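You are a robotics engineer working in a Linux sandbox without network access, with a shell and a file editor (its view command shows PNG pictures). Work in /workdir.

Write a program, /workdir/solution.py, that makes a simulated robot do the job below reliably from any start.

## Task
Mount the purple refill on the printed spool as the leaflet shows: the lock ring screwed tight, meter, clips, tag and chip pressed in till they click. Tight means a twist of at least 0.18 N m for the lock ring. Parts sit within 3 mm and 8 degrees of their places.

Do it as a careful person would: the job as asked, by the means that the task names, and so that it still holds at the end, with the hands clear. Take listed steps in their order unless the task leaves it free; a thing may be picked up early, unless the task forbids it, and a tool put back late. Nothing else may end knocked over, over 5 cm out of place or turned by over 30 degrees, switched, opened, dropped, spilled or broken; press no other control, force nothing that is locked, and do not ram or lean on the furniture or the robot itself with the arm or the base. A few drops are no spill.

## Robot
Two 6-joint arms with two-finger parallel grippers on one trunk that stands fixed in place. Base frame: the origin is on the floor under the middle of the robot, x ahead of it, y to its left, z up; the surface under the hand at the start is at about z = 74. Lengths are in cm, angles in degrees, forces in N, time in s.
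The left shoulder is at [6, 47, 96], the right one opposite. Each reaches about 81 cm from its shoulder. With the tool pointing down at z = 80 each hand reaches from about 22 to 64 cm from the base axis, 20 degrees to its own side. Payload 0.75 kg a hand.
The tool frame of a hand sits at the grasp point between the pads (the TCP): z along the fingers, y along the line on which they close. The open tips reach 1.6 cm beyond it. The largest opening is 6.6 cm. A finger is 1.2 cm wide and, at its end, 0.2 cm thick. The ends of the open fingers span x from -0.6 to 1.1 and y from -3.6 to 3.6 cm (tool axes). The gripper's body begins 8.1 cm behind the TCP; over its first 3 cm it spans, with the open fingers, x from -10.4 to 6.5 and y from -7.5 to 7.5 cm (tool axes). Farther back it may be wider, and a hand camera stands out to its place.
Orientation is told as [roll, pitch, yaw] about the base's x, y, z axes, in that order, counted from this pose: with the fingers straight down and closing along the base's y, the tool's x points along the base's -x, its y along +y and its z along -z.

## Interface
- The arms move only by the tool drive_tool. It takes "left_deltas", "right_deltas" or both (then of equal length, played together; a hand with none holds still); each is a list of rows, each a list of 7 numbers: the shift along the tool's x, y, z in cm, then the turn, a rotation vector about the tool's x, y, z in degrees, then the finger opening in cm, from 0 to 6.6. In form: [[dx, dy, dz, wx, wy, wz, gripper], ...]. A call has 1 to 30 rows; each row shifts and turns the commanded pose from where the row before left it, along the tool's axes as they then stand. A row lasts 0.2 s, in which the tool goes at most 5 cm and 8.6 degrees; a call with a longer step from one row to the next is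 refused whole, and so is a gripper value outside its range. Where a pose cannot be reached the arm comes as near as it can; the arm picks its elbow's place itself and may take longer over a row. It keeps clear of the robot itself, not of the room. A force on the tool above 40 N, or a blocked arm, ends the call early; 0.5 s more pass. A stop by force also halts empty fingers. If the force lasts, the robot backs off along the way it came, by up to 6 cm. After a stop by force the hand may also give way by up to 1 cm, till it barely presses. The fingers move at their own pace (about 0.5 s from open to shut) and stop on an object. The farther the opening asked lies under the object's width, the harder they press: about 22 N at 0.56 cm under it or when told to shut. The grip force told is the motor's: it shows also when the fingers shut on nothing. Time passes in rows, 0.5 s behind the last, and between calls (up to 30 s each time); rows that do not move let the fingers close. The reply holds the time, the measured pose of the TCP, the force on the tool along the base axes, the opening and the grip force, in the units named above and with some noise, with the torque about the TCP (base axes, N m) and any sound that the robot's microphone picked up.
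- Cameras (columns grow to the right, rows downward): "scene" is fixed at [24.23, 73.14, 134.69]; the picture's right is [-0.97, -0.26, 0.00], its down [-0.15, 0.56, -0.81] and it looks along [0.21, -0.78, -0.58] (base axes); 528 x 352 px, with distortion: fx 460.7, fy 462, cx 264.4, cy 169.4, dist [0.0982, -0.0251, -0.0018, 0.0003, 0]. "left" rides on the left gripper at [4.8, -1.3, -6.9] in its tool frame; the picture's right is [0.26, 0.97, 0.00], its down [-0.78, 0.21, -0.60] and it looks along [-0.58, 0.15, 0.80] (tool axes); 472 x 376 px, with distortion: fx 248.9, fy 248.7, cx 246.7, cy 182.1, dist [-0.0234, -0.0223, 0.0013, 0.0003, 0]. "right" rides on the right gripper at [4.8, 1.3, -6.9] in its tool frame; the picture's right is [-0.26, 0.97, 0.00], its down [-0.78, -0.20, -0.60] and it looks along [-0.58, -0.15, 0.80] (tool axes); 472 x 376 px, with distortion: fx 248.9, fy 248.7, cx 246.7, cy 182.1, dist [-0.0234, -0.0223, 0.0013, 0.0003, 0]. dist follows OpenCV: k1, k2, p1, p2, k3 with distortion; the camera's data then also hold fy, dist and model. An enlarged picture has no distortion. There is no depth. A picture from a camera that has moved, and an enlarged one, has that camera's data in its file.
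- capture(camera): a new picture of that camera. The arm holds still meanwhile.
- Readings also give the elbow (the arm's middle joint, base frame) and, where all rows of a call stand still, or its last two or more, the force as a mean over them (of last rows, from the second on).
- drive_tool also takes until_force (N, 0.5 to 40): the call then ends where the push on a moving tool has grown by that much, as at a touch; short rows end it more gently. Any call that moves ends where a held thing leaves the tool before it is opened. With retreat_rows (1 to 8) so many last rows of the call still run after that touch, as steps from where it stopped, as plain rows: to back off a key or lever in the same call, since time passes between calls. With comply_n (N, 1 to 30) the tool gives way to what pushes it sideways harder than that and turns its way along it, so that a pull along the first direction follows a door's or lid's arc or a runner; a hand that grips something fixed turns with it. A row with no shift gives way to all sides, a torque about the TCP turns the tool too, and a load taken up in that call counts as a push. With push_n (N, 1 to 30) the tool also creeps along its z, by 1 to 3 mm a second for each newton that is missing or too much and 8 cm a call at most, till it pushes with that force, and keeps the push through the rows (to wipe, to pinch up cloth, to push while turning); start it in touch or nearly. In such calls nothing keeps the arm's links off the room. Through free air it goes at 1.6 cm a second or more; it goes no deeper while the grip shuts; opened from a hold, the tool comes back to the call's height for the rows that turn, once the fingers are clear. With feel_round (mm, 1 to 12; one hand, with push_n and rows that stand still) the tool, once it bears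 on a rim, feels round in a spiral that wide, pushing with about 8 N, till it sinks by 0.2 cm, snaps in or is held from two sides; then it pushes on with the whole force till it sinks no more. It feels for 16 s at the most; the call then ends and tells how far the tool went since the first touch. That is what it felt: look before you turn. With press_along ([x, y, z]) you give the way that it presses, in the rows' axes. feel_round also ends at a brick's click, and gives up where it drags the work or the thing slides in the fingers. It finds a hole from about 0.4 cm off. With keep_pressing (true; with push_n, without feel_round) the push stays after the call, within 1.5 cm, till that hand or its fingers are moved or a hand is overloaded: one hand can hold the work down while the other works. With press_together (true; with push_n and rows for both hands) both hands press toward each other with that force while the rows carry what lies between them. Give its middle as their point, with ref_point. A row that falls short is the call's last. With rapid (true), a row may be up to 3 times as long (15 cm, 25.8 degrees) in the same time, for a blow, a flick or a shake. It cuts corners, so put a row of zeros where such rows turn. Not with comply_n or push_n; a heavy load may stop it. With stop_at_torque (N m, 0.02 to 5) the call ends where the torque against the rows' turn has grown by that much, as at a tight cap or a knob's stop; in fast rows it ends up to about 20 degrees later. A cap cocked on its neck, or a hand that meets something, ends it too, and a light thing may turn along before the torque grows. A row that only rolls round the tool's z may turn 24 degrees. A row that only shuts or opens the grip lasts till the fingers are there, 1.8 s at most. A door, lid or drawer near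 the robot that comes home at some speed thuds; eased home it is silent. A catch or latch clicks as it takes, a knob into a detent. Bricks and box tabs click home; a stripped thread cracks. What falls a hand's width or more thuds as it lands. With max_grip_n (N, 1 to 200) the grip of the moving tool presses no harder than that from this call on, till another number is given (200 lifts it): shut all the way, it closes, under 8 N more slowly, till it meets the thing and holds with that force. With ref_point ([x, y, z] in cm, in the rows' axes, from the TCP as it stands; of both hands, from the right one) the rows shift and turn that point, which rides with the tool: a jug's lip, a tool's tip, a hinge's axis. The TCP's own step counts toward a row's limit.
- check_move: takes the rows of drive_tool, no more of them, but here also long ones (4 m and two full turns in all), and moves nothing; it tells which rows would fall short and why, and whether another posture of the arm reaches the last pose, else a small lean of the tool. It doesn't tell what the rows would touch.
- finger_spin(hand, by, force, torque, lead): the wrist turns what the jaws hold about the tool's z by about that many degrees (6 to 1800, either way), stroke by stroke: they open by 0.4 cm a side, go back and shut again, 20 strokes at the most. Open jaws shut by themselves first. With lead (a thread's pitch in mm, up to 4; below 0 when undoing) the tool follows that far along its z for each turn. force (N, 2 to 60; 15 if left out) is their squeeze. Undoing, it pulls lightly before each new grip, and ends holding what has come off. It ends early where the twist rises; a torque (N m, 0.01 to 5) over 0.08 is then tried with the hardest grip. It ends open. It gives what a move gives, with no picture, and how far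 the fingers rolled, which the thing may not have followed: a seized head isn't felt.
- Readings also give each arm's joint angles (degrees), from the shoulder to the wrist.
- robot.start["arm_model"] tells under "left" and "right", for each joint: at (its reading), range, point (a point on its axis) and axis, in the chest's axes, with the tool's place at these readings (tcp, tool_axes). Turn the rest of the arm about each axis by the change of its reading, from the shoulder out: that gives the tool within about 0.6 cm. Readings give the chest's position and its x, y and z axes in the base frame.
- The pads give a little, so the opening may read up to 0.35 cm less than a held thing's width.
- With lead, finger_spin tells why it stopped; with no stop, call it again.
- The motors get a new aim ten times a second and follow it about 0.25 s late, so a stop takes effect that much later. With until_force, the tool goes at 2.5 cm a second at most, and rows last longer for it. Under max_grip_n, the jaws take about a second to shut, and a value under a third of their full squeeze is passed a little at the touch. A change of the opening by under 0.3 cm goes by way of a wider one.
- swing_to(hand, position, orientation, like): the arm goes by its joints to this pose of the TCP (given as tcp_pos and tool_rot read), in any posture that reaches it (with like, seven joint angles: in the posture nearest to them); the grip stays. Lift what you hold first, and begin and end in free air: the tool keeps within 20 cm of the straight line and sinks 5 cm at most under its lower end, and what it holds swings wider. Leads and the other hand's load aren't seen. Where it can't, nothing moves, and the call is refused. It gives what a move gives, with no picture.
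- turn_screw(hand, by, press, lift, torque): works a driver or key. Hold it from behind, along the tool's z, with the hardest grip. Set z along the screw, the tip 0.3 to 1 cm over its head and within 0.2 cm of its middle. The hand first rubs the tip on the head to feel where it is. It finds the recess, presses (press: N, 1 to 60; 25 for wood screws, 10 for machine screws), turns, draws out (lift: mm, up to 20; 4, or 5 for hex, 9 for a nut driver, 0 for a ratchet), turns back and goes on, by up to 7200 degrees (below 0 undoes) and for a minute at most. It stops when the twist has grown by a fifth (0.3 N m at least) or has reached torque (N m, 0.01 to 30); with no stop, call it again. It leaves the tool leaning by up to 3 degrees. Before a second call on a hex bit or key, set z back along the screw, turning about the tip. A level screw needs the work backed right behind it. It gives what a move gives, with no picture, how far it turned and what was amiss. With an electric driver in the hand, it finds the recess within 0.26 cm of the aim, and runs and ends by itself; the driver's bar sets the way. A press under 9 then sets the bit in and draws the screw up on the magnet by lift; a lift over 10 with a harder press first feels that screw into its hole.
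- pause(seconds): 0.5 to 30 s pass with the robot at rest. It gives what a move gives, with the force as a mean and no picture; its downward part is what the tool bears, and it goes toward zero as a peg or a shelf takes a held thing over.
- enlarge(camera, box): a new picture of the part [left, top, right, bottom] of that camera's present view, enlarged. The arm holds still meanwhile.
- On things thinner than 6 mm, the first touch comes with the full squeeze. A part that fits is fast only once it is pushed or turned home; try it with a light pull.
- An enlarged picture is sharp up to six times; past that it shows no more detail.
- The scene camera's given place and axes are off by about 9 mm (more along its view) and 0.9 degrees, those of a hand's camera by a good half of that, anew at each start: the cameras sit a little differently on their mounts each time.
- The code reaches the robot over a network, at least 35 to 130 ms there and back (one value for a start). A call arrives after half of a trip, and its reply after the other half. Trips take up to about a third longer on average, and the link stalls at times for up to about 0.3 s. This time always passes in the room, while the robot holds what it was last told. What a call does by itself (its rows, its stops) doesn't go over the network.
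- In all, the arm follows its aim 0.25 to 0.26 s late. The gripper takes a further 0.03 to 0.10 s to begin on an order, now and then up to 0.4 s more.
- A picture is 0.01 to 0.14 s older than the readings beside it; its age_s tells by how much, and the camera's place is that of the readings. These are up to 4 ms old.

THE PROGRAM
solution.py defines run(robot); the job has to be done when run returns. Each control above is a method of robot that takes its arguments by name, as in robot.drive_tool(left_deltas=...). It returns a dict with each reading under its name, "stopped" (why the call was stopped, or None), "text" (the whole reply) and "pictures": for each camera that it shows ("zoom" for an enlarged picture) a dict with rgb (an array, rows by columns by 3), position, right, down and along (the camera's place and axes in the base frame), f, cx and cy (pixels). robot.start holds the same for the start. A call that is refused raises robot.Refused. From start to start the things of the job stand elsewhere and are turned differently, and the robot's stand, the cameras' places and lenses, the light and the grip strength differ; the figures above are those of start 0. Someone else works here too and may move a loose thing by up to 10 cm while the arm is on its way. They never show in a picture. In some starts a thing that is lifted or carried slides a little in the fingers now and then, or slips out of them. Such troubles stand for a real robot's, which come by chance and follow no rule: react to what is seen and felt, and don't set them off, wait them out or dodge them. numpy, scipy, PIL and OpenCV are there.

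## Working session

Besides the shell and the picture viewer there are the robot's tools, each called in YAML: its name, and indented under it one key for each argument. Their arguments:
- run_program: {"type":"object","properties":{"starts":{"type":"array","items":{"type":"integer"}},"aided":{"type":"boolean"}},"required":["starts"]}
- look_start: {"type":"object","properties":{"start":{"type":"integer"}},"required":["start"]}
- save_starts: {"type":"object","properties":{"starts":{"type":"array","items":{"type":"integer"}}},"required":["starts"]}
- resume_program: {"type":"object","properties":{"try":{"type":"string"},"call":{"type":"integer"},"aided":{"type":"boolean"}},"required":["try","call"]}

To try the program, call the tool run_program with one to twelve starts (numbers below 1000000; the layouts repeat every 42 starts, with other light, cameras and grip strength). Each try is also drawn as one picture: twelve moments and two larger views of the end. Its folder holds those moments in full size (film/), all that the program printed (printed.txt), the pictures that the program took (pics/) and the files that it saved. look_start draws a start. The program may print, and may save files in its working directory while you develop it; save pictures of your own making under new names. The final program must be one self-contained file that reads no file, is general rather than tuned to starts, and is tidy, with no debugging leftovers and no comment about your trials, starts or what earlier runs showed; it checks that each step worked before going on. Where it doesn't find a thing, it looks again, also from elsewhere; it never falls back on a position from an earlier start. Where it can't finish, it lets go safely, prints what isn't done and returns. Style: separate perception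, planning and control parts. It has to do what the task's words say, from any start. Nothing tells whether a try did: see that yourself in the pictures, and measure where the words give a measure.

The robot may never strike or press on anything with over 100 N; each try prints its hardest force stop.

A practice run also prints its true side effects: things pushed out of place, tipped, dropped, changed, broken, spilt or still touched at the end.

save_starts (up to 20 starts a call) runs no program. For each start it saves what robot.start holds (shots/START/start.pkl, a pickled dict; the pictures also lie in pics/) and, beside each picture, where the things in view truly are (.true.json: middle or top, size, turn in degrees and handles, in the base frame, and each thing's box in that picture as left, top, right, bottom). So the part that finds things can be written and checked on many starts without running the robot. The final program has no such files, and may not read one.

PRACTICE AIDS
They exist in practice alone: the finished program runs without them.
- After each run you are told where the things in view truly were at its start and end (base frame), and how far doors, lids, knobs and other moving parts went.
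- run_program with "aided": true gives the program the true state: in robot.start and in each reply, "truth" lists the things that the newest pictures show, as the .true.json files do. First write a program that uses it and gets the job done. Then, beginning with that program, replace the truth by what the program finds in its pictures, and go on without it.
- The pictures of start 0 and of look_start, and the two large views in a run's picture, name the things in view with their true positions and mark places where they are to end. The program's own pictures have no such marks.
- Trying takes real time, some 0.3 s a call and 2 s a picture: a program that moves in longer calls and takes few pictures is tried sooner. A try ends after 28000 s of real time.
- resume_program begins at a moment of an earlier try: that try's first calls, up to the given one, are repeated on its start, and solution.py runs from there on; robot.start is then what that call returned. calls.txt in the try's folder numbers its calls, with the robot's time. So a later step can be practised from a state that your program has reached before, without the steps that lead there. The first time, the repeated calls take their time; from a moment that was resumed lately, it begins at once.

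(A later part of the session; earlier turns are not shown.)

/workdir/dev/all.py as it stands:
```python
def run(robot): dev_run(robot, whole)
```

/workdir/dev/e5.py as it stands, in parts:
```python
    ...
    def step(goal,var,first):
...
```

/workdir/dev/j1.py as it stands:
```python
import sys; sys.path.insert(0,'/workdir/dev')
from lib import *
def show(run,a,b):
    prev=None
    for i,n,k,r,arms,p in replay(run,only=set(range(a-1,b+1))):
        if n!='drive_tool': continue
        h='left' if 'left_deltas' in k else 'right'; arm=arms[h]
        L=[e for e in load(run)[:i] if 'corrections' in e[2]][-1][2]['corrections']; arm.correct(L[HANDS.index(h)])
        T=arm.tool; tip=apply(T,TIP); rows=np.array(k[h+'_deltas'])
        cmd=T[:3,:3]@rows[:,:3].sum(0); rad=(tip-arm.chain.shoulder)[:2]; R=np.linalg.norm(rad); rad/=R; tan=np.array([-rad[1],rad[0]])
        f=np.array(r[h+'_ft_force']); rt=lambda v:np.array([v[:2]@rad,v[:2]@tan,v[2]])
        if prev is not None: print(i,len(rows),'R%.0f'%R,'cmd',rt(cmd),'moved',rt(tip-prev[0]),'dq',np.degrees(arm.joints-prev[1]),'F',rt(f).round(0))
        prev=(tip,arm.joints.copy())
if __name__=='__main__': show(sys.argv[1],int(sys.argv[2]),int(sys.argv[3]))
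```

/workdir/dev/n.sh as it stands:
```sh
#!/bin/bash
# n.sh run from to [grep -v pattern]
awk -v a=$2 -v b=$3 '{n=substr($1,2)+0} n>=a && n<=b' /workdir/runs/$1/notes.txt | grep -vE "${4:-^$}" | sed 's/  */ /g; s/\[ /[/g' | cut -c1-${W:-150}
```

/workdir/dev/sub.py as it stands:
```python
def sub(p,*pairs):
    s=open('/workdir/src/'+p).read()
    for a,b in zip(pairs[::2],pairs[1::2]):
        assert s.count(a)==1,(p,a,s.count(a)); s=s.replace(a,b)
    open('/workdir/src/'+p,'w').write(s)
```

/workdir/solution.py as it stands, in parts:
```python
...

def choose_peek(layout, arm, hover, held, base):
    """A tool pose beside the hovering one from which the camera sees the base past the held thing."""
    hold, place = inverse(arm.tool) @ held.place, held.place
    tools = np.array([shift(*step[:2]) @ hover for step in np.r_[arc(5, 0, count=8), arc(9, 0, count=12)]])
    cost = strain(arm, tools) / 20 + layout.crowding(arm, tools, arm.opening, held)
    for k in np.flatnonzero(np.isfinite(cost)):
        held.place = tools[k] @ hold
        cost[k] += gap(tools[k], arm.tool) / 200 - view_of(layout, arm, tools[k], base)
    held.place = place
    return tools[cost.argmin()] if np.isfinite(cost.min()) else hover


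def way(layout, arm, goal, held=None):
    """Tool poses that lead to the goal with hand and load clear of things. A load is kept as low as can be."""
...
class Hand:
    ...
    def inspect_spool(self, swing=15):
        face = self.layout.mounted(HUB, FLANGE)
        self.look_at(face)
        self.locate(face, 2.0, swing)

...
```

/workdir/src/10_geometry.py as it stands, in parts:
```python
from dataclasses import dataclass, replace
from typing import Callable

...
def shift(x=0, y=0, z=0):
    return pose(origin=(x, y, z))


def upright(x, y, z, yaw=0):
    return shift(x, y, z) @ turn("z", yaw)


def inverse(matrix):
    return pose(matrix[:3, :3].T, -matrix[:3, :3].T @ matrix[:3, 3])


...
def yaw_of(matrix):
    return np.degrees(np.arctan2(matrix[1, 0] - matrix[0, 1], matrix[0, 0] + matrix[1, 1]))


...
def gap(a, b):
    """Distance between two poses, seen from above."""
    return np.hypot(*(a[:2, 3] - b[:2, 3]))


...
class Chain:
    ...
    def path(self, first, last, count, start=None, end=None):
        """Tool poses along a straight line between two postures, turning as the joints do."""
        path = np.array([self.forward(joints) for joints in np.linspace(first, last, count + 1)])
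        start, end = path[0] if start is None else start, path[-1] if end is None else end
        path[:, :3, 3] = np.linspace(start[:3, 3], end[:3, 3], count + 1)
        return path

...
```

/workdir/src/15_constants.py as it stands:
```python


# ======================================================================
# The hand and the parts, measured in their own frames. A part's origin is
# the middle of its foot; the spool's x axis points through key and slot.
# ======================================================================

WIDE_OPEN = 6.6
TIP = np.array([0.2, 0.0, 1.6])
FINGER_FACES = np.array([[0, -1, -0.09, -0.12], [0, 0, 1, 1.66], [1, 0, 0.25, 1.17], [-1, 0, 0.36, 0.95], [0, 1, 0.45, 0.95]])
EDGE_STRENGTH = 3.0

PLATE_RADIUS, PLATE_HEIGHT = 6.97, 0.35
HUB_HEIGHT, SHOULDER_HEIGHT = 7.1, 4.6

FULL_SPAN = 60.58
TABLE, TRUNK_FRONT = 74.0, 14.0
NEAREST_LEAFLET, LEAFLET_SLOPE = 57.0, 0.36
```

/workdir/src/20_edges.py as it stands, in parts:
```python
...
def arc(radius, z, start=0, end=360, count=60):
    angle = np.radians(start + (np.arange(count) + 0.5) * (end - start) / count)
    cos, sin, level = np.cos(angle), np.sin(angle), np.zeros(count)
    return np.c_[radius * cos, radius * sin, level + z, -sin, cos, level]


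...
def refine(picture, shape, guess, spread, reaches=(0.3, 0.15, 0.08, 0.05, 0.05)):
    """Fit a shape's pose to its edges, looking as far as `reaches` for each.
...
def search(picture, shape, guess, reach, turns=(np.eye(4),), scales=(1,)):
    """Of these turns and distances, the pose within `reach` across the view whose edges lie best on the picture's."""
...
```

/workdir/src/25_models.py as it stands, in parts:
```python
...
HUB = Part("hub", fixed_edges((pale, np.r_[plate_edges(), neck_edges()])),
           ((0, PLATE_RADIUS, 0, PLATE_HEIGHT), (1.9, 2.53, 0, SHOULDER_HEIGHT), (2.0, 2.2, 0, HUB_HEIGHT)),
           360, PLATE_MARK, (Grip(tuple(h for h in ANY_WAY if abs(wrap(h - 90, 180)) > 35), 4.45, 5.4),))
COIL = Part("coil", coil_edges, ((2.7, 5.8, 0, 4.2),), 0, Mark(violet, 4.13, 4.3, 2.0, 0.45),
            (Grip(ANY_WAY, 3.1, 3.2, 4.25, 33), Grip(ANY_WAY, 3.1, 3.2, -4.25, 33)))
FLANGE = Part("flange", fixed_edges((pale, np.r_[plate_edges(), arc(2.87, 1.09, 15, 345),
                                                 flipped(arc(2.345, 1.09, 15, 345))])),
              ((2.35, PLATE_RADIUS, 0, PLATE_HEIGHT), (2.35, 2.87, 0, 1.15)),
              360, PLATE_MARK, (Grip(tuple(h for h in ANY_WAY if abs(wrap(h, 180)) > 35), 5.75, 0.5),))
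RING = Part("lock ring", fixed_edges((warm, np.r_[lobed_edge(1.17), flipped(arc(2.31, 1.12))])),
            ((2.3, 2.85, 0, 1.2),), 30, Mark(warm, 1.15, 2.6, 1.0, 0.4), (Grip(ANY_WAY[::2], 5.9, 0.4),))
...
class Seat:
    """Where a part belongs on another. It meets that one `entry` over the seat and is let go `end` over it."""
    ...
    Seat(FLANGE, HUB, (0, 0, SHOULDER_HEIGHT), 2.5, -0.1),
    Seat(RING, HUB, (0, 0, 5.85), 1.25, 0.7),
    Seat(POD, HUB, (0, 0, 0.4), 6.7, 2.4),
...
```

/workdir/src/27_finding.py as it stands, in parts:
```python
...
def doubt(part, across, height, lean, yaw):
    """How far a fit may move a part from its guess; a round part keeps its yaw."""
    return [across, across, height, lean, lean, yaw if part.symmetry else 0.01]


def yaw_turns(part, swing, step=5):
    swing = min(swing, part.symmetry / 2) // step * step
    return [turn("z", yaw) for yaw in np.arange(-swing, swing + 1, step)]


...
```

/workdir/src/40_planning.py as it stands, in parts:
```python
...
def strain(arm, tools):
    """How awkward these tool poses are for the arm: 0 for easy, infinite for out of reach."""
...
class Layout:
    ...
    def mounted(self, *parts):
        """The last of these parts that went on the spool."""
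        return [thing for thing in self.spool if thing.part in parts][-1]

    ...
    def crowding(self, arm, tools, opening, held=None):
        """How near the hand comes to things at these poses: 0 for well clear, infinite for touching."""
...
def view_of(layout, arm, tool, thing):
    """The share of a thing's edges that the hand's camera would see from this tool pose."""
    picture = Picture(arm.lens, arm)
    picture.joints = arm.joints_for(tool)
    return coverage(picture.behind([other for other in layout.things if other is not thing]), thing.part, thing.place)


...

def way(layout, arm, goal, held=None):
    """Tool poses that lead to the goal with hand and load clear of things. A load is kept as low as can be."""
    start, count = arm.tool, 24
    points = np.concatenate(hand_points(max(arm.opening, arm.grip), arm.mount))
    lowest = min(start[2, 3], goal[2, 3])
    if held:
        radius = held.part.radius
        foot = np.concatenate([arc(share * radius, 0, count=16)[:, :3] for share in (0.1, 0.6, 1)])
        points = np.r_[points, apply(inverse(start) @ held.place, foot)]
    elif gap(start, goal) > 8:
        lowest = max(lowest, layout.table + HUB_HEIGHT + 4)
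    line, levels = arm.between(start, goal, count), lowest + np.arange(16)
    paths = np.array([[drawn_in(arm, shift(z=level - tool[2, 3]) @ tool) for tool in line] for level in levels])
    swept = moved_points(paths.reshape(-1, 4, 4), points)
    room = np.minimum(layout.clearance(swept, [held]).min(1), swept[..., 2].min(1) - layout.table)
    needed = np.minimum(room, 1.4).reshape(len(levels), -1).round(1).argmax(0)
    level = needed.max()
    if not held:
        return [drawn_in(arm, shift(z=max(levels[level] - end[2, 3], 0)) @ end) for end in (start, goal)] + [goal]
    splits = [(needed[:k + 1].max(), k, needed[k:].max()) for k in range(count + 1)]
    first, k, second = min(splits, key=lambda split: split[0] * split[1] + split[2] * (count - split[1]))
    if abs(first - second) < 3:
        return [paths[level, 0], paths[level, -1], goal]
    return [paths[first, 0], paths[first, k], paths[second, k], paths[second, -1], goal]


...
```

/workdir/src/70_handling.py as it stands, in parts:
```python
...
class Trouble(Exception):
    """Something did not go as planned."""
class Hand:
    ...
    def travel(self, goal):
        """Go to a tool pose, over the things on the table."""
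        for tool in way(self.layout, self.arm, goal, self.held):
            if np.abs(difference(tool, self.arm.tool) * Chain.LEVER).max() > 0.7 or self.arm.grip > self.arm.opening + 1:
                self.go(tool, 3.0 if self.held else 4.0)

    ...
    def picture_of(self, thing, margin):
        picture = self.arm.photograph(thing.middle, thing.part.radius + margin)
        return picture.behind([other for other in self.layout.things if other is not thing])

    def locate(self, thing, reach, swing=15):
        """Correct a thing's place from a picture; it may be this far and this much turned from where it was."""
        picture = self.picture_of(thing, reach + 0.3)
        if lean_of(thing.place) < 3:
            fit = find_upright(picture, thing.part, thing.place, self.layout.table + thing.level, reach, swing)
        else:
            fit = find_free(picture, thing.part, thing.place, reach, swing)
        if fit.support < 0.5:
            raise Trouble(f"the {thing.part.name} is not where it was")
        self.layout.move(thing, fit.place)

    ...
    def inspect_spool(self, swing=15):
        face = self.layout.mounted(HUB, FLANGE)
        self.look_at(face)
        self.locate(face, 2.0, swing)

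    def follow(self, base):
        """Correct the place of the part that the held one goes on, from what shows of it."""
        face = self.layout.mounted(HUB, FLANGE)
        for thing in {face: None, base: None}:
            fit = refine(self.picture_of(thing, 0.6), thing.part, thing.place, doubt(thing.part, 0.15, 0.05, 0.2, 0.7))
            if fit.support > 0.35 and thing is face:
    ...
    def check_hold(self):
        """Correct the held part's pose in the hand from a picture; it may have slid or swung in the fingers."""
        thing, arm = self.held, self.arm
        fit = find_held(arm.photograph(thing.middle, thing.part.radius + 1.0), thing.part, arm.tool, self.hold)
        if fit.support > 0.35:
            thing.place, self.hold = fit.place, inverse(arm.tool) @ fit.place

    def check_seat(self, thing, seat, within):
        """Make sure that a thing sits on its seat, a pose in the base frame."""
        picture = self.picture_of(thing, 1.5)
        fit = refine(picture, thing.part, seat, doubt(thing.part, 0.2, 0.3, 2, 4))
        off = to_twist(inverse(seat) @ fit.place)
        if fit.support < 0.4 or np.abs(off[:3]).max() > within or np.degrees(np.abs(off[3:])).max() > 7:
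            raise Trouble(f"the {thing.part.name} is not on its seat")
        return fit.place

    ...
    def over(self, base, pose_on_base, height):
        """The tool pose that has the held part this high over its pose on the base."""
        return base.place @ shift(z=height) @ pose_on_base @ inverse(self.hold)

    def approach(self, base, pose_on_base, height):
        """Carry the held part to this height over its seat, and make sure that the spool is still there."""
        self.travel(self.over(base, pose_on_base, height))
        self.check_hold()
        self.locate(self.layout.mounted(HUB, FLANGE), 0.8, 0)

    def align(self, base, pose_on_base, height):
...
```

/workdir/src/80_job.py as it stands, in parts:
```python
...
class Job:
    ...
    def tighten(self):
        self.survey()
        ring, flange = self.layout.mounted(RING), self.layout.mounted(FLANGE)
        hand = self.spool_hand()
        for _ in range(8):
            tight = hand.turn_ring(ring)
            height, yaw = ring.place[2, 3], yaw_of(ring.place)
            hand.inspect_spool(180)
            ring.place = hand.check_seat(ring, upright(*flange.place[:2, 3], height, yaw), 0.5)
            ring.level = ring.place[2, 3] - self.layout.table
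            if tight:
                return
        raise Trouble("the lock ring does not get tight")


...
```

View /tmp/m.jpg

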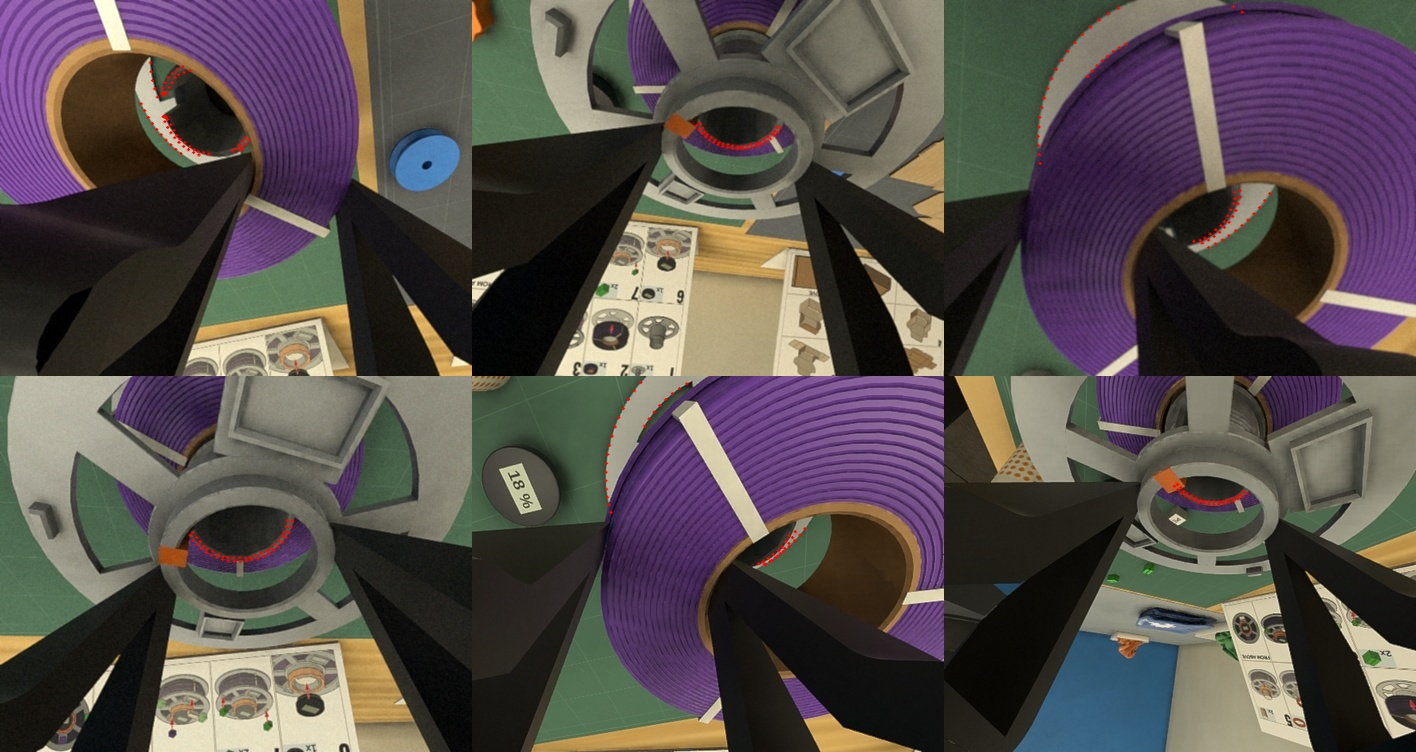

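```bash
cd /workdir && python - <<'E'
import sys; sys.path.insert(0,'dev')
from sub import sub
sub('10_geometry.py','from typing','from itertools import product\nfrom typing')
sub('40_planning.py','def way(layout','''def choose_peek(layout, arm, hover, held, base):
    """A tool pose beside the hovering one from which the camera sees the base past the held thing."""
    hold, place = inverse(arm.tool) @ held.place, held.place
    tools = np.array([shift(*step[:2]) @ hover for step in np.r_[arc(5, 0, count=8), arc(9, 0, count=12)]])
    cost = strain(arm, tools) / 20 + layout.crowding(arm, tools, arm.opening, held)
    for k in np.flatnonzero(np.isfinite(cost)):
        held.place = tools[k] @ hold
        cost[k] += gap(tools[k], arm.tool) / 200 - view_of(layout, arm, tools[k], base)
    held.place = place
    return tools[cost.argmin()] if np.isfinite(cost.min()) else hover


def way(layout''')
sub('70_handling.py','''        self.travel(self.over(base, pose_on_base, height))
        self.check_hold()
        self.locate(self.layout.mounted(HUB, FLANGE), 0.8, 0)
''','''        face = self.layout.mounted(HUB, FLANGE)
        if self.held.part is COIL:
            self.travel(choose_peek(self.layout, self.arm, self.over(base, pose_on_base, height), self.held, face))
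            self.locate(face, 1.5)
        self.travel(self.over(base, pose_on_base, height))
        self.check_hold()
        if self.held.part is not COIL:
            self.locate(face, 0.8, 0, least=0.35)
''','def locate(self, thing, reach, swing=15):','def locate(self, thing, reach, swing=15, least=0.5):','''        if fit.support < 0.5:
            raise Trouble(f"the {thing.part.name} is not where''','''        if fit.support < least:
            raise Trouble(f"the {thing.part.name} is not where''',
'''    def check_seat(self, thing, seat, within):
        """Make sure that a thing sits on its seat, a pose in the base frame."""
        picture = self.picture_of(thing, 1.5)
        fit = refine(picture, thing.part, seat, doubt(thing.part, 0.2, 0.3, 2, 4))
''','''    def check_seat(self, thing, seat, within):
        """Make sure that a thing sits on its seat, a pose in the base frame; the lock ring may have any yaw."""
        picture = self.picture_of(thing, 1.5)
        if thing.part is RING:
            seat = upright(*seat[:3, 3], yaw_of(search(picture, RING, seat, 0.6, yaw_turns(RING, 15, 3))))
        fit = refine(picture, thing.part, seat, doubt(thing.part, 0.2, 0.3, 2, 4))
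''')
E
dev/n.sh 025_start7 815 903 'identify' | grep -E "turn_ring|check_seat|locate|lean" | head -30; sed -n '/def tighten/,/does not get/p' src/80_job.py >/dev/null; dev/n.sh 025_start7 944 1040 'identify' | grep -E "turn_ring|check_seat|PRINT|lean" | head -30
```

```text
#822 locate flange s0.86 c0.65 (41.42 -13.43 78.64 y-153.2 l0.4) T[0.22 -0.13 0.04 y1 tilt0]
#823 check_seat lock ring s0.70 c1.00 (41.36 -13.43 80.91 y117.1 l0.6) [-0.12 0.05 0.15 -0.17 0.24 0.28] T[0.27 -0.14 0.21 y0 tilt0]
#826 locate lock ring s0.73 c1.00 (41.45 -13.42 80.79 y117.2 l0.2) T[0.36 -0.12 0.09 y0 tilt0]
#833 lean 4 J6 -134 Tz -0.03 z 82.63 F[-1. -0.5 9.3]
#834 lean 4 J6 -104 Tz 0.07 z 82.61 F[0.2 0.4 11.1]
#835 lean 4 J6 -74 Tz 0.06 z 82.59 F[0.6 2.2 8. ]
#836 lean 4 J6 -44 Tz 0.05 z 82.58 F[-0.3 0.1 5. ]
#837 lean 4 J6 -14 Tz 0.00 z 82.53 F[-0.2 -0.4 9.1]
#838 lean 4 J6 15 Tz 0.06 z 82.51 F[-0.3 -1.9 3.5]
#839 lean 4 J6 45 Tz 0.10 z 82.49 F[-1.2 -2. 3.9]
#840 lean 4 J6 76 Tz 0.05 z 82.46 F[-0.7 -1.9 3.5]
#841 lean 4 J6 106 Tz 0.08 z 82.44 F[-1.1 -1.5 2.4]
#842 lean 4 J6 136 Tz 0.07 z 82.40 F[-2.1 -1.8 2.8]
#845 turn_ring False
#848 locate flange s0.79 c0.66 (41.36 -13.41 78.63 y-156.0 l0.5) T[0.26 -0.11 0.03 y-0 tilt1]
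#849 check_seat lock ring s0.78 c1.00 (41.29 -13.44 80.66 y-152.2 l0.5) [-0.07 -0.03 0.1 0.04 0.53 -0.01] T[0.29 -0.14 0.16 y-0 tilt0]
#852 locate lock ring s0.78 c1.00 (41.35 -13.40 80.56 y-152.0 l0.2) T[0.35 -0.10 0.06 y-0 tilt0]
#857 lean 4 J6 -135 Tz 0.00 z 82.36 F[1. 1.6 7.7]
#858 lean 4 J6 -105 Tz 0.06 z 82.34 F[2.5 1.7 6.1]
#859 lean 4 J6 -75 Tz 0.05 z 82.32 F[-0.7 -1.1 4.6]
#860 lean 4 J6 -45 Tz 0.03 z 82.27 F[0.8 -0.8 4. ]
#861 lean 4 J6 -15 Tz 0.09 z 82.23 F[2.2 0.5 8.3]
#862 lean 4 J6 15 Tz 0.04 z 82.21 F[-0.3 -1.5 4.5]
#863 lean 4 J6 45 Tz 0.07 z 82.19 F[-0.7 -2.1 4.2]
#864 lean 4 J6 75 Tz 0.04 z 82.15 F[-0.3 -1.6 6. ]
#865 lean 4 J6 105 Tz 0.02 z 82.14 F[-0.9 -0.9 3.7]
#866 lean 4 J6 135 Tz 0.05 z 82.11 F[-0.8 -0.9 2.8]
#869 turn_ring False
#872 locate flange s0.82 c0.66 (41.14 -13.60 78.64 y-161.0 l0.5) T[0.25 -0.11 0.04 y-0 tilt1]
#873 check_seat lock ring s0.72 c1.00 (41.13 -13.58 80.44 y-61.4 l0.4) [-0.02 0.02 0.12 0.23 0.38 0.26] T[0.33 -0.08 0.14 y1 tilt0]
#944 check_seat lock ring s0.48 c0.87 (40.90 -14.47 79.94 y11.1 l0.4) [0.02 -0.03 0.46 0.36 -0.11 7.16] T[0.30 -0.07 0.14 y-1 tilt0]
#944 PRINT Trouble with screwing the lock ring tight: the lock ring is not on its seat.
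#979 lean 4 J6 -119 Tz 0.05 z 81.82 F[1. 0.7 7.8]
#980 lean 4 J6 -91 Tz 0.25 z 81.82 F[0.9 -0.8 9.1]
#981 lean 8 J6 -76 Tz 0.34 z 81.80 F[-0.7 -1.2 11.7]
#982 lean 12 J6 -61 Tz 0.17 z 81.69 F[2.1 1.9 13.7]
#983 lean 16 J6 -47 Tz 0.41 z 81.62 F[2.2 1.5 18.4]
#984 lean 16 J6 -32 Tz 0.47 z 81.57 F[0.7 0.1 20. ]
#987 turn_ring True
#991 check_seat lock ring s0.78 c0.83 (40.62 -14.81 79.97 y171.6 l0.4) [-0.04 -0.07 0.33 0.11 0.4 6.04] T[0.23 -0.11 0.17 y1 tilt0]
#991 PRINT Done: screwing the lock ring tight.
```

```bash
cd /workdir && python - <<'E'
import sys; sys.path.insert(0,'dev')
from sub import sub
sub('80_job.py','''            height, yaw = ring.place[2, 3], yaw_of(ring.place)
            hand.inspect_spool(180)
            ring.place = hand.check_seat(ring, upright(*flange.place[:2, 3], height, yaw), 0.5)
            ring.level = ring.place[2, 3] - self.layout.table
            if tight:
                return
''','''            height = max((inverse(flange.place) @ ring.place)[2, 3], RING_DOWN)
            hand.inspect_spool(180)
            ring.place = hand.check_seat(ring, flange.place @ shift(z=height), 0.5)
            ring.level = ring.place[2, 3] - self.layout.table
            if tight and (inverse(flange.place) @ ring.place)[2, 3] < RING_DOWN + 0.4:
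                return
''')
sub('15_constants.py','HUB_HEIGHT, SHOULDER_HEIGHT = 7.1, 4.6\n','HUB_HEIGHT, SHOULDER_HEIGHT = 7.1, 4.6\nRING_DOWN = 1.25\n')
sub('25_models.py','Seat(RING, HUB, (0, 0, 5.85), 1.25, 0.7)','Seat(RING, HUB, (0, 0, SHOULDER_HEIGHT + RING_DOWN), 1.25, 0.7)')
E
dev/build.sh dev/dev.py dev/all.py; python -m pyflakes solution.py 2>&1 | head
```

```text
python3.13: No module named pyflakes
```

run_program:
  starts: [12,2]
  aided: true

```text
start 12: the program ran to its end; ended at 1109 s after 1369 calls; force stops 0; side effects: none; picture: runs/028_start12/film.png
truly, at the start (base frame, cm): spool hub middle [51.7, 5.7, 77.5], turned -4.0 degrees; refill coil middle [48.8, 21.9, 76.1], turned -96.0 degrees; spool flange middle [35.7, -25.1, 74.6], turned 85.0 degrees; desiccant pod middle [30.0, 4.2, 76.8], turned -7.0 degrees; lock ring middle [38.5, 1.1, 74.6], turned -119.0 degrees; humidity meter middle [37.6, 19.9, 74.8], turned -42.0 degrees; filament clip middle [53.6, -22.6, 74.6], turned 106.0 degrees; filament clip middle [28.2, 28.7, 74.6], turned -4.0 degrees; material tag middle [38.0, 8.9, 74.6], turned -63.0 degrees; colour chip middle [33.7, -14.2, 74.6], turned 50.0 degrees; blue pulley middle [42.0, 33.0, 74.8], turned 90.0 degrees; brown mailer right inner wall middle [37.3, 42.9, 74.1], turned to -0.0 degrees (shut 90.0, open 0.0); folded blue t-shirt middle [60.0, -44.8, 77.1], turned -89.0 degrees; folded blue t-shirt middle [60.8, -44.3, 75.0], turned -91.0 degrees; brown mailer right wall top middle [37.3, 46.2, 74.1], turned to -0.0 degrees (shut 90.0, open 0.0)
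truly, at the end (base frame, cm): spool hub middle [36.8, -3.9, 77.5], turned -30.0 degrees; refill coil middle [36.8, -3.9, 76.5], turned -171.0 degrees; spool flange middle [36.7, -18.4, 75.3], turned 46.0 degrees; desiccant pod middle [30.0, 4.2, 76.8], turned -7.0 degrees; lock ring middle [46.3, -16.2, 74.6], turned -105.0 degrees; humidity meter middle [37.6, 19.9, 74.8], turned -42.0 degrees; filament clip middle [53.6, -22.6, 74.6], turned 106.0 degrees; filament clip middle [28.2, 28.7, 74.6], turned -4.0 degrees; material tag middle [38.0, 8.9, 74.6], turned -63.0 degrees; colour chip middle [33.7, -14.2, 74.6], turned 50.0 degrees; brown mailer right inner wall middle [37.3, 42.9, 74.1], turned to -0.0 degrees (shut 90.0, open 0.0); brown mailer right wall top middle [37.3, 46.2, 74.1], turned to -0.0 degrees (shut 90.0, open 0.0); brown mailer right front ear middle [29.2, 50.8, 74.1], turned to -0.0 degrees (shut 90.0, open 0.0); blue pulley middle [42.0, 33.0, 74.8], turned 90.0 degrees; brown mailer right outer wall middle [37.3, 49.6, 74.1], turned to -0.0 degrees (shut 90.0, open 0.0); brown mailer right back ear middle [45.3, 50.8, 74.1], turned to 0.0 degrees (shut 90.0, open 0.0)
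truly, parts that move: brown mailer right inner wall turns from 90 (shut) to 0 (open) degrees: -0 at the start, -0 to -0 on the way, -0 at the end; brown mailer right wall top turns from 90 (shut) to 0 (open) degrees: -0 at the start, -0 to -0 on the way, -0 at the end; brown mailer right outer wall turns from 90 (shut) to 0 (open) degrees: -0 at the start, -0 to -0 on the way, -0 at the end; brown mailer right back ear turns from 90 (shut) to 0 (open) degrees: 0 at the start, 0 to 0 on the way, 0 at the end; brown mailer right front ear turns from 90 (shut) to 0 (open) degrees: -0 at the start, -0 to -0 on the way, -0 at the end; brown mailer right lid wing turns from 90 (shut) to 0 (open) degrees: 0 at the start, 0 to 0 on the way, 0 at the end
#301 Trouble with the flange: the flange slipped out of the fingers.
#518 Trouble with the flange: found no flange, chip.
#734 Trouble with the flange: found no flange, chip.
#947 Trouble with the flange: found no flange, chip.
#1156 Trouble with the flange: found no flange, chip.
#1368 Trouble with the flange: found no flange, chip.
#1369 Not done: the flange, the lock ring, screwing the lock ring tight, the pod, the meter, the clip, the clip, the tag, the chip.
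t=1109 calls=1369

start 2: the program ran to its end; ended at 1120 s after 772 calls; force stops 0; side effects: none; picture: runs/028_start2/film.png
truly, at the start (base frame, cm): spool hub middle [39.0, 1.2, 77.5], turned -90.0 degrees; refill coil middle [47.7, 21.0, 76.1], turned 34.0 degrees; spool flange middle [47.2, -16.8, 74.6], turned 4.0 degrees; desiccant pod middle [32.9, -17.7, 76.8], turned -81.0 degrees; lock ring middle [24.0, -6.0, 74.6], turned -111.0 degrees; humidity meter middle [27.1, 12.8, 74.8], turned 82.0 degrees; filament clip middle [27.3, 19.8, 74.6], turned 164.0 degrees; filament clip middle [32.5, 21.8, 74.6], turned 42.0 degrees; material tag middle [24.5, -20.2, 74.6], turned -111.0 degrees; colour chip middle [55.1, -4.9, 74.6], turned 128.0 degrees; blue pulley middle [37.0, 33.0, 74.8], turned 90.0 degrees; folded blue t-shirt middle [55.0, -44.8, 77.1], turned -89.0 degrees; leaflet middle [71.5, 0.4, 87.3], turned -78.0 degrees; folded blue t-shirt middle [55.8, -44.3, 75.0], turned -91.0 degrees; brown mailer right inner wall middle [32.3, 42.9, 74.1], turned to -0.0 degrees (shut 90.0, open 0.0)
truly, at the end (base frame, cm): spool hub middle [36.4, 5.2, 77.5], turned 27.0 degrees; refill coil middle [36.4, 5.2, 76.5], turned 136.0 degrees; spool flange middle [36.4, 5.2, 79.2], turned 27.0 degrees; desiccant pod middle [36.4, 5.1, 77.2], turned -70.0 degrees; lock ring middle [36.4, 5.2, 80.4], turned 167.0 degrees; humidity meter middle [36.4, 5.2, 81.2], turned 27.0 degrees; filament clip middle [30.7, 2.3, 79.7], turned -153.0 degrees; filament clip middle [42.0, 8.0, 79.7], turned 26.0 degrees; material tag middle [38.4, 1.0, 79.6], turned -153.0 degrees; colour chip middle [55.1, -4.9, 74.6], turned 128.0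 degrees; brown mailer right inner wall middle [32.3, 42.9, 74.1], turned to -0.0 degrees (shut 90.0, open 0.0); blue pulley middle [37.0, 33.0, 74.8], turned 90.0 degrees; brown mailer right wall top middle [32.3, 46.2, 74.1], turned to -0.0 degrees (shut 90.0, open 0.0); brown mailer right outer wall middle [32.3, 49.6, 74.1], turned to -0.0 degrees (shut 90.0, open 0.0); brown mailer right front ear middle [24.2, 50.8, 74.1], turned to -0.0 degrees (shut 90.0, open 0.0); brown mailer right back ear middle [40.3, 50.8, 74.1], turned to 0.0 degrees (shut 90.0, open 0.0)
truly, parts that move: brown mailer right inner wall turns from 90 (shut) to 0 (open) degrees: -0 at the start, -0 to -0 on the way, -0 at the end; brown mailer right wall top turns from 90 (shut) to 0 (open) degrees: -0 at the start, -0 to -0 on the way, -0 at the end; brown mailer right outer wall turns from 90 (shut) to 0 (open) degrees: -0 at the start, -0 to -0 on the way, -0 at the end; brown mailer right back ear turns from 90 (shut) to 0 (open) degrees: 0 at the start, 0 to 0 on the way, 0 at the end; brown mailer right front ear turns from 90 (shut) to 0 (open) degrees: -0 at the start, -0 to -0 on the way, -0 at the end; brown mailer right lid wing turns from 90 (shut) to 0 (open) degrees: 0 at the start, 0 to 0 on the way, 0 at the end
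#247 Trouble with the lock ring: the lock ring does not go on.
#596 Trouble with the chip: there is no way to take the chip.
#637 Trouble with the chip: there is no way to take the chip.
#670 Trouble with the chip: there is no way to take the chip.
#705 Trouble with the chip: there is no way to take the chip.
#737 Trouble with the chip: there is no way to take the chip.
#771 Trouble with the chip: there is no way to take the chip.
#772 Not done: the chip.
t=1120 calls=772
```

```bash
cd /workdir; dev/n.sh 028_start12 280 335 | head -50; python dev/j1.py 028_start12 294 301
```

```text
#283 locate hub s0.83 c0.42 (36.90 -3.96 74.11 y-29.8 l0.2) T[0.11 -0.06 0.11 y0 tilt0]
#284 check_seat coil s0.66 c0.74 (36.95 -3.94 74.42 y-74.8 l0.6) [0.04 0.01 -0.04 0.1 0.38 -0. ] T[0.17 -0.05 0.02 y0 tilt0]
#284 PRINT Done: the coil.
#284 STEP the flange t=330
#287 take flange right final=True w=5.75 from (35.49 -24.93 76.18 y130.1 l0.0) to (37.11 -3.91 80.71 y15.2 l0.2) t=334
#289 locate flange s0.75 c1.00 (35.67 -24.99 74.12 y84.8 l0.3) T[-0.03 0.10 0.12 y-0 tilt0]
#292 locate flange s0.65 c0.84 (35.59 -25.06 74.13 y84.9 l0.3) T[-0.11 0.04 0.13 y-0 tilt0]
#294 descend [-0.09 -0.01 -0.15]
#295 grab opening 5.63/5.75
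#296 check_hold flange s0.63 c0.70 (35.58 -25.13 74.15 y84.8 l0.6) [0.04 -0.04 0.02 0.1 -0.37 -0.07] T[-0.12 0.07 0.15 y-0 tilt0] open 5.63
#298 check_hold flange s0.63 c0.71 (35.61 -25.13 76.12 y84.7 l0.7) [-0. -0. 0. 0.06 -0.03 -0.05] T[-0.19 0.07 0.12 y-0 tilt0] open 5.63
#301 !! drive_tool ['stopped in row 2 (right hand): the held thing left the tool; the commanded pose is now the measured one']
#301 PRINT Trouble with the flange: the flange slipped out of the fingers.
#301 survey 
#308 identify flange s0.37 c0.71 (37.01 -19.18 74.02 y47.9 l0.2) T[0.31 -0.79 0.12 y2 tilt6]
#309 identify meter s0.90 c1.00 (37.78 19.81 74.13 y-42.5 l0.0) T[0.18 -0.09 0.13 y-0 tilt0]
#309 identify tag s0.46 c1.00 (38.00 19.96 74.11 y-42.9 l0.1) T[0.00 11.05 0.11 y20 tilt0]
#310 identify pod s0.88 c1.00 (30.14 4.17 74.11 y-0.0 l0.2) T[0.14 -0.03 0.11 y0 tilt0]
#311 identify tag s0.83 c1.00 (38.13 8.86 74.17 y-63.5 l0.1) T[0.13 -0.04 0.17 y-0 tilt0]
#311 identify meter s0.48 c1.00 (38.00 8.87 73.99 y-63.4 l0.1) T[0.40 -11.03 -0.01 y-21 tilt0]
#312 identify clip s0.75 c1.00 (28.38 28.58 74.06 y-4.2 l0.0) T[0.18 -0.12 0.06 y-0 tilt0]
#315 identify lock ring s0.52 c1.00 (46.19 -16.19 74.16 y2.9 l0.2) T[-0.11 0.01 0.16 y3 tilt0]
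#316 identify clip s0.83 c1.00 (53.54 -22.74 74.06 y-74.6 l0.1) T[-0.06 -0.14 0.06 y-1 tilt0]
#326 identify coil s0.47 c0.91 (36.78 -3.78 74.37 y-74.8 l0.2) T[-0.01 0.12 -0.03 y0 tilt0]
#327 identify flange s0.28 c1.00 (36.83 -18.43 74.22 y45.6 l0.1) T[0.13 -0.03 0.32 y-0 tilt6]
#328 identify lock ring s0.70 c1.00 (46.06 -15.99 74.40 y0.2 l0.1) T[-0.24 0.21 0.40 y0 tilt0]
#334 identify coil s0.58 c0.69 (36.89 -4.02 74.42 y-74.8 l0.0) T[0.09 -0.12 0.02 y0 tilt0]
294 16 R37 cmd [ 0.37 -0.02 -0.04] moved [-0.16  0.01 -0.75] dq [-0.15  1.15  0.03  0.49 -0.73 -0.98] F [1. 1. 0.]
295 1 R37 cmd [0. 0. 0.] moved [ 0.02 -0.04  0.04] dq [ 0.06 -0.06 -0.02 -0.33  0.05  0.52] F [1. 1. 2.]
297 4 R37 cmd [0.36 0.08 2.52] moved [ 0.02 -0.01  1.97] dq [ 0.03 -2.96 -0.2  -0.15  3.16  0.22] F [-0.  0. -3.]
299 2 R37 cmd [ 0.02 -0.01  1.01] moved [-0.08  0.01  1.  ] dq [-0.7  -1.35 -0.36  1.8   2.17 -2.  ] F [-1.  1. -3.]
300 7 R42 cmd [ 6.24  2.55 -1.04] moved [5.28 4.8  0.04] dq [  7.26   6.67 -12.56   0.1    5.92  45.85] F [-3.  1.  0.]
301 3 R42 cmd [0.34 0.05 6.93] moved [ 0.1  -0.01  0.14] dq [-0.08 -0.1  -0.16  0.19  0.14 -0.11] F [-2. -0.  0.]
```

```bash
cd /workdir && dev/n.sh 028_start2 195 290 'identify|check_hold|survey' | head -70; dev/n.sh 028_start2 590 597 | cut -c1-250
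```

```text
#198 locate flange s0.64 c0.52 (36.93 3.97 78.71 y-89.2 l0.2) T[-0.27 -0.13 0.21 y-0 tilt1]
#200 descend [-0.01 -0.02 0.03]
#202 follow flange s0.65 c0.46 (36.94 3.98 78.71 y-89.1 l0.2) [0.01 0.01 -0.01 0.04 0.05 0.01] T[-0.25 -0.12 0.21 y-0 tilt1]
#203 follow hub s0.05 c0.20 (36.91 3.85 73.99 y-89.2 l0.1) [0.03 -0.02 -0. 0.01 0.01 0.01] T[-0.18 -0.24 -0.01 y1 tilt0]
#204 descend [-0.07 0.01 -0.07]
#206 lower 0.70 -> 0.98 [0.14 -0.39 -1. -0.36 -0.05] F[1.1 -2.7 3. ]
#206 slide_on False
#209 follow flange s0.11 c0.41 (36.94 3.94 78.70 y-89.0 l0.2) [-0. -0.04 -0. -0. 0. 0.13] T[0.04 -0.66 0.10 y3 tilt0]
#210 follow hub s0.10 c0.16 (36.83 3.91 73.99 y-89.2 l0.2) [-0.05 0.03 -0. -0.01 -0.01 -0.01] T[-0.07 -0.58 -0.01 y4 tilt0]
#213 descend [-0.02 0.11 -0.21]
#215 lower 0.70 -> 1.04 [-0.03 -0.35 -0.53 -0.16 -0.12] F[-1.5 0.1 4.3]
#215 slide_on False
#218 follow flange s0.14 c0.41 (36.91 4.10 78.69 y-88.8 l0.2) [-0.03 0.11 -0.01 -0.01 0. 0.35] T[0.01 -0.40 0.09 y3 tilt0]
#219 follow hub s0.21 c0.12 (36.84 3.87 73.99 y-89.2 l0.1) [-0.04 -0. 0. -0. -0.01 -0. ] T[-0.06 -0.62 -0.01 y3 tilt0]
#222 descend [0.02 0.05 0.03]
#224 lower 0.70 -> 1.21 [0.16 -0.3 -0.76 -0.43 0.04] F[-0.1 -0.7 8. ]
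#224 slide_on False
#227 follow flange s0.08 c0.41 (36.92 4.05 78.71 y-89.2 l0.2) [-0.02 0.06 0. 0. -0. -0.04] T[0.02 -0.55 0.11 y4 tilt0]
#228 follow hub s0.12 c0.10 (36.82 3.87 73.99 y-89.2 l0.1) [-0.06 -0.01 0. 0. -0.01 -0.01] T[-0.08 -0.72 -0.01 y4 tilt0]
#229 descend [-0.07 -0.07 -0.02]
#231 lower 0.70 -> 1.30 [0.1 -0.34 -1.01 -0.43 -0.16] F[-2. 1.7 6.4]
#231 slide_on False
#234 follow flange s0.09 c0.36 (36.96 3.90 78.71 y-89.5 l0.2) [0.02 -0.08 0. -0. -0.01 -0.36] T[0.06 -0.69 0.11 y3 tilt0]
#235 follow hub s0.03 c0.09 (36.83 3.85 73.99 y-89.2 l0.1) [-0.04 -0.03 0. 0.01 -0.01 0.01] T[-0.06 -0.74 -0.01 y4 tilt0]
#236 descend [0.08 0.07 0.03]
#238 lower 0.70 -> 1.03 [-0.04 -0.32 -0.49 -0.05 0.34] F[-0.1 -0.2 6. ]
#238 slide_on False
#241 follow flange s0.08 c0.38 (36.92 3.97 78.71 y-89.1 l0.2) [-0.02 -0.01 0. 0. 0. 0.05] T[0.02 -0.63 0.11 y4 tilt0]
#242 follow hub s0.16 c0.05 (36.85 3.84 73.99 y-89.1 l0.1) [-0.03 -0.04 0. 0.01 -0.01 0.01] T[-0.05 -0.76 -0.01 y4 tilt0]
#244 descend [0.01 0.06 -0.06]
#246 lower 0.70 -> 1.17 [0.02 -0.37 -0.66 -0.36 0.15] F[-0.5 -1. 6. ]
#246 slide_on False
#247 PRINT Trouble with the lock ring: the lock ring does not go on.
#247 put_down (46.00 13.00 74.04 y-89.7 l0.0)
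#256 descend [0.13 -0.13 0.37]
#259 locate lock ring s0.65 c1.00 (46.10 12.86 74.20 y-89.8 l0.0) T[-0.20 -0.14 0.20 y-1 tilt0]
#273 locate flange s0.64 c0.88 (36.54 4.68 78.69 y-93.9 l0.2) T[-0.26 -0.12 0.09 y0 tilt0]
#275 take lock ring left final=True w=5.9 from (46.25 12.79 76.04 y0.3 l0.0) to (36.45 4.40 82.53 y-93.9 l0.3) t=408
#278 locate lock ring s0.78 c1.00 (46.08 12.72 74.32 y-89.7 l0.1) T[-0.22 -0.28 0.32 y-1 tilt0]
#281 locate lock ring s0.87 c1.00 (46.09 12.74 74.28 y-89.7 l0.1) T[-0.21 -0.26 0.28 y-1 tilt0]
#284 descend [-0.06 0.09 -0.2 ]
#285 grab opening 5.88/5.90
#590 press_in True
#595 locate flange s0.78 c0.59 (36.13 5.11 78.59 y26.7 l0.0) T[-0.27 -0.09 -0.01 y-0 tilt0]
#596 check_seat tag s1.00 c1.00 (38.18 1.01 79.00 y27.2 l0.1) [-0.01 -0.02 -0.01 0.1 -0.13 0.47] T[-0.22 0.01 0.00 y0 tilt0]
#596 PRINT Done: the tag.
#596 STEP the chip t=898
#596 PRINT Trouble with the chip: there is no way to take the chip.
#596 survey 
```

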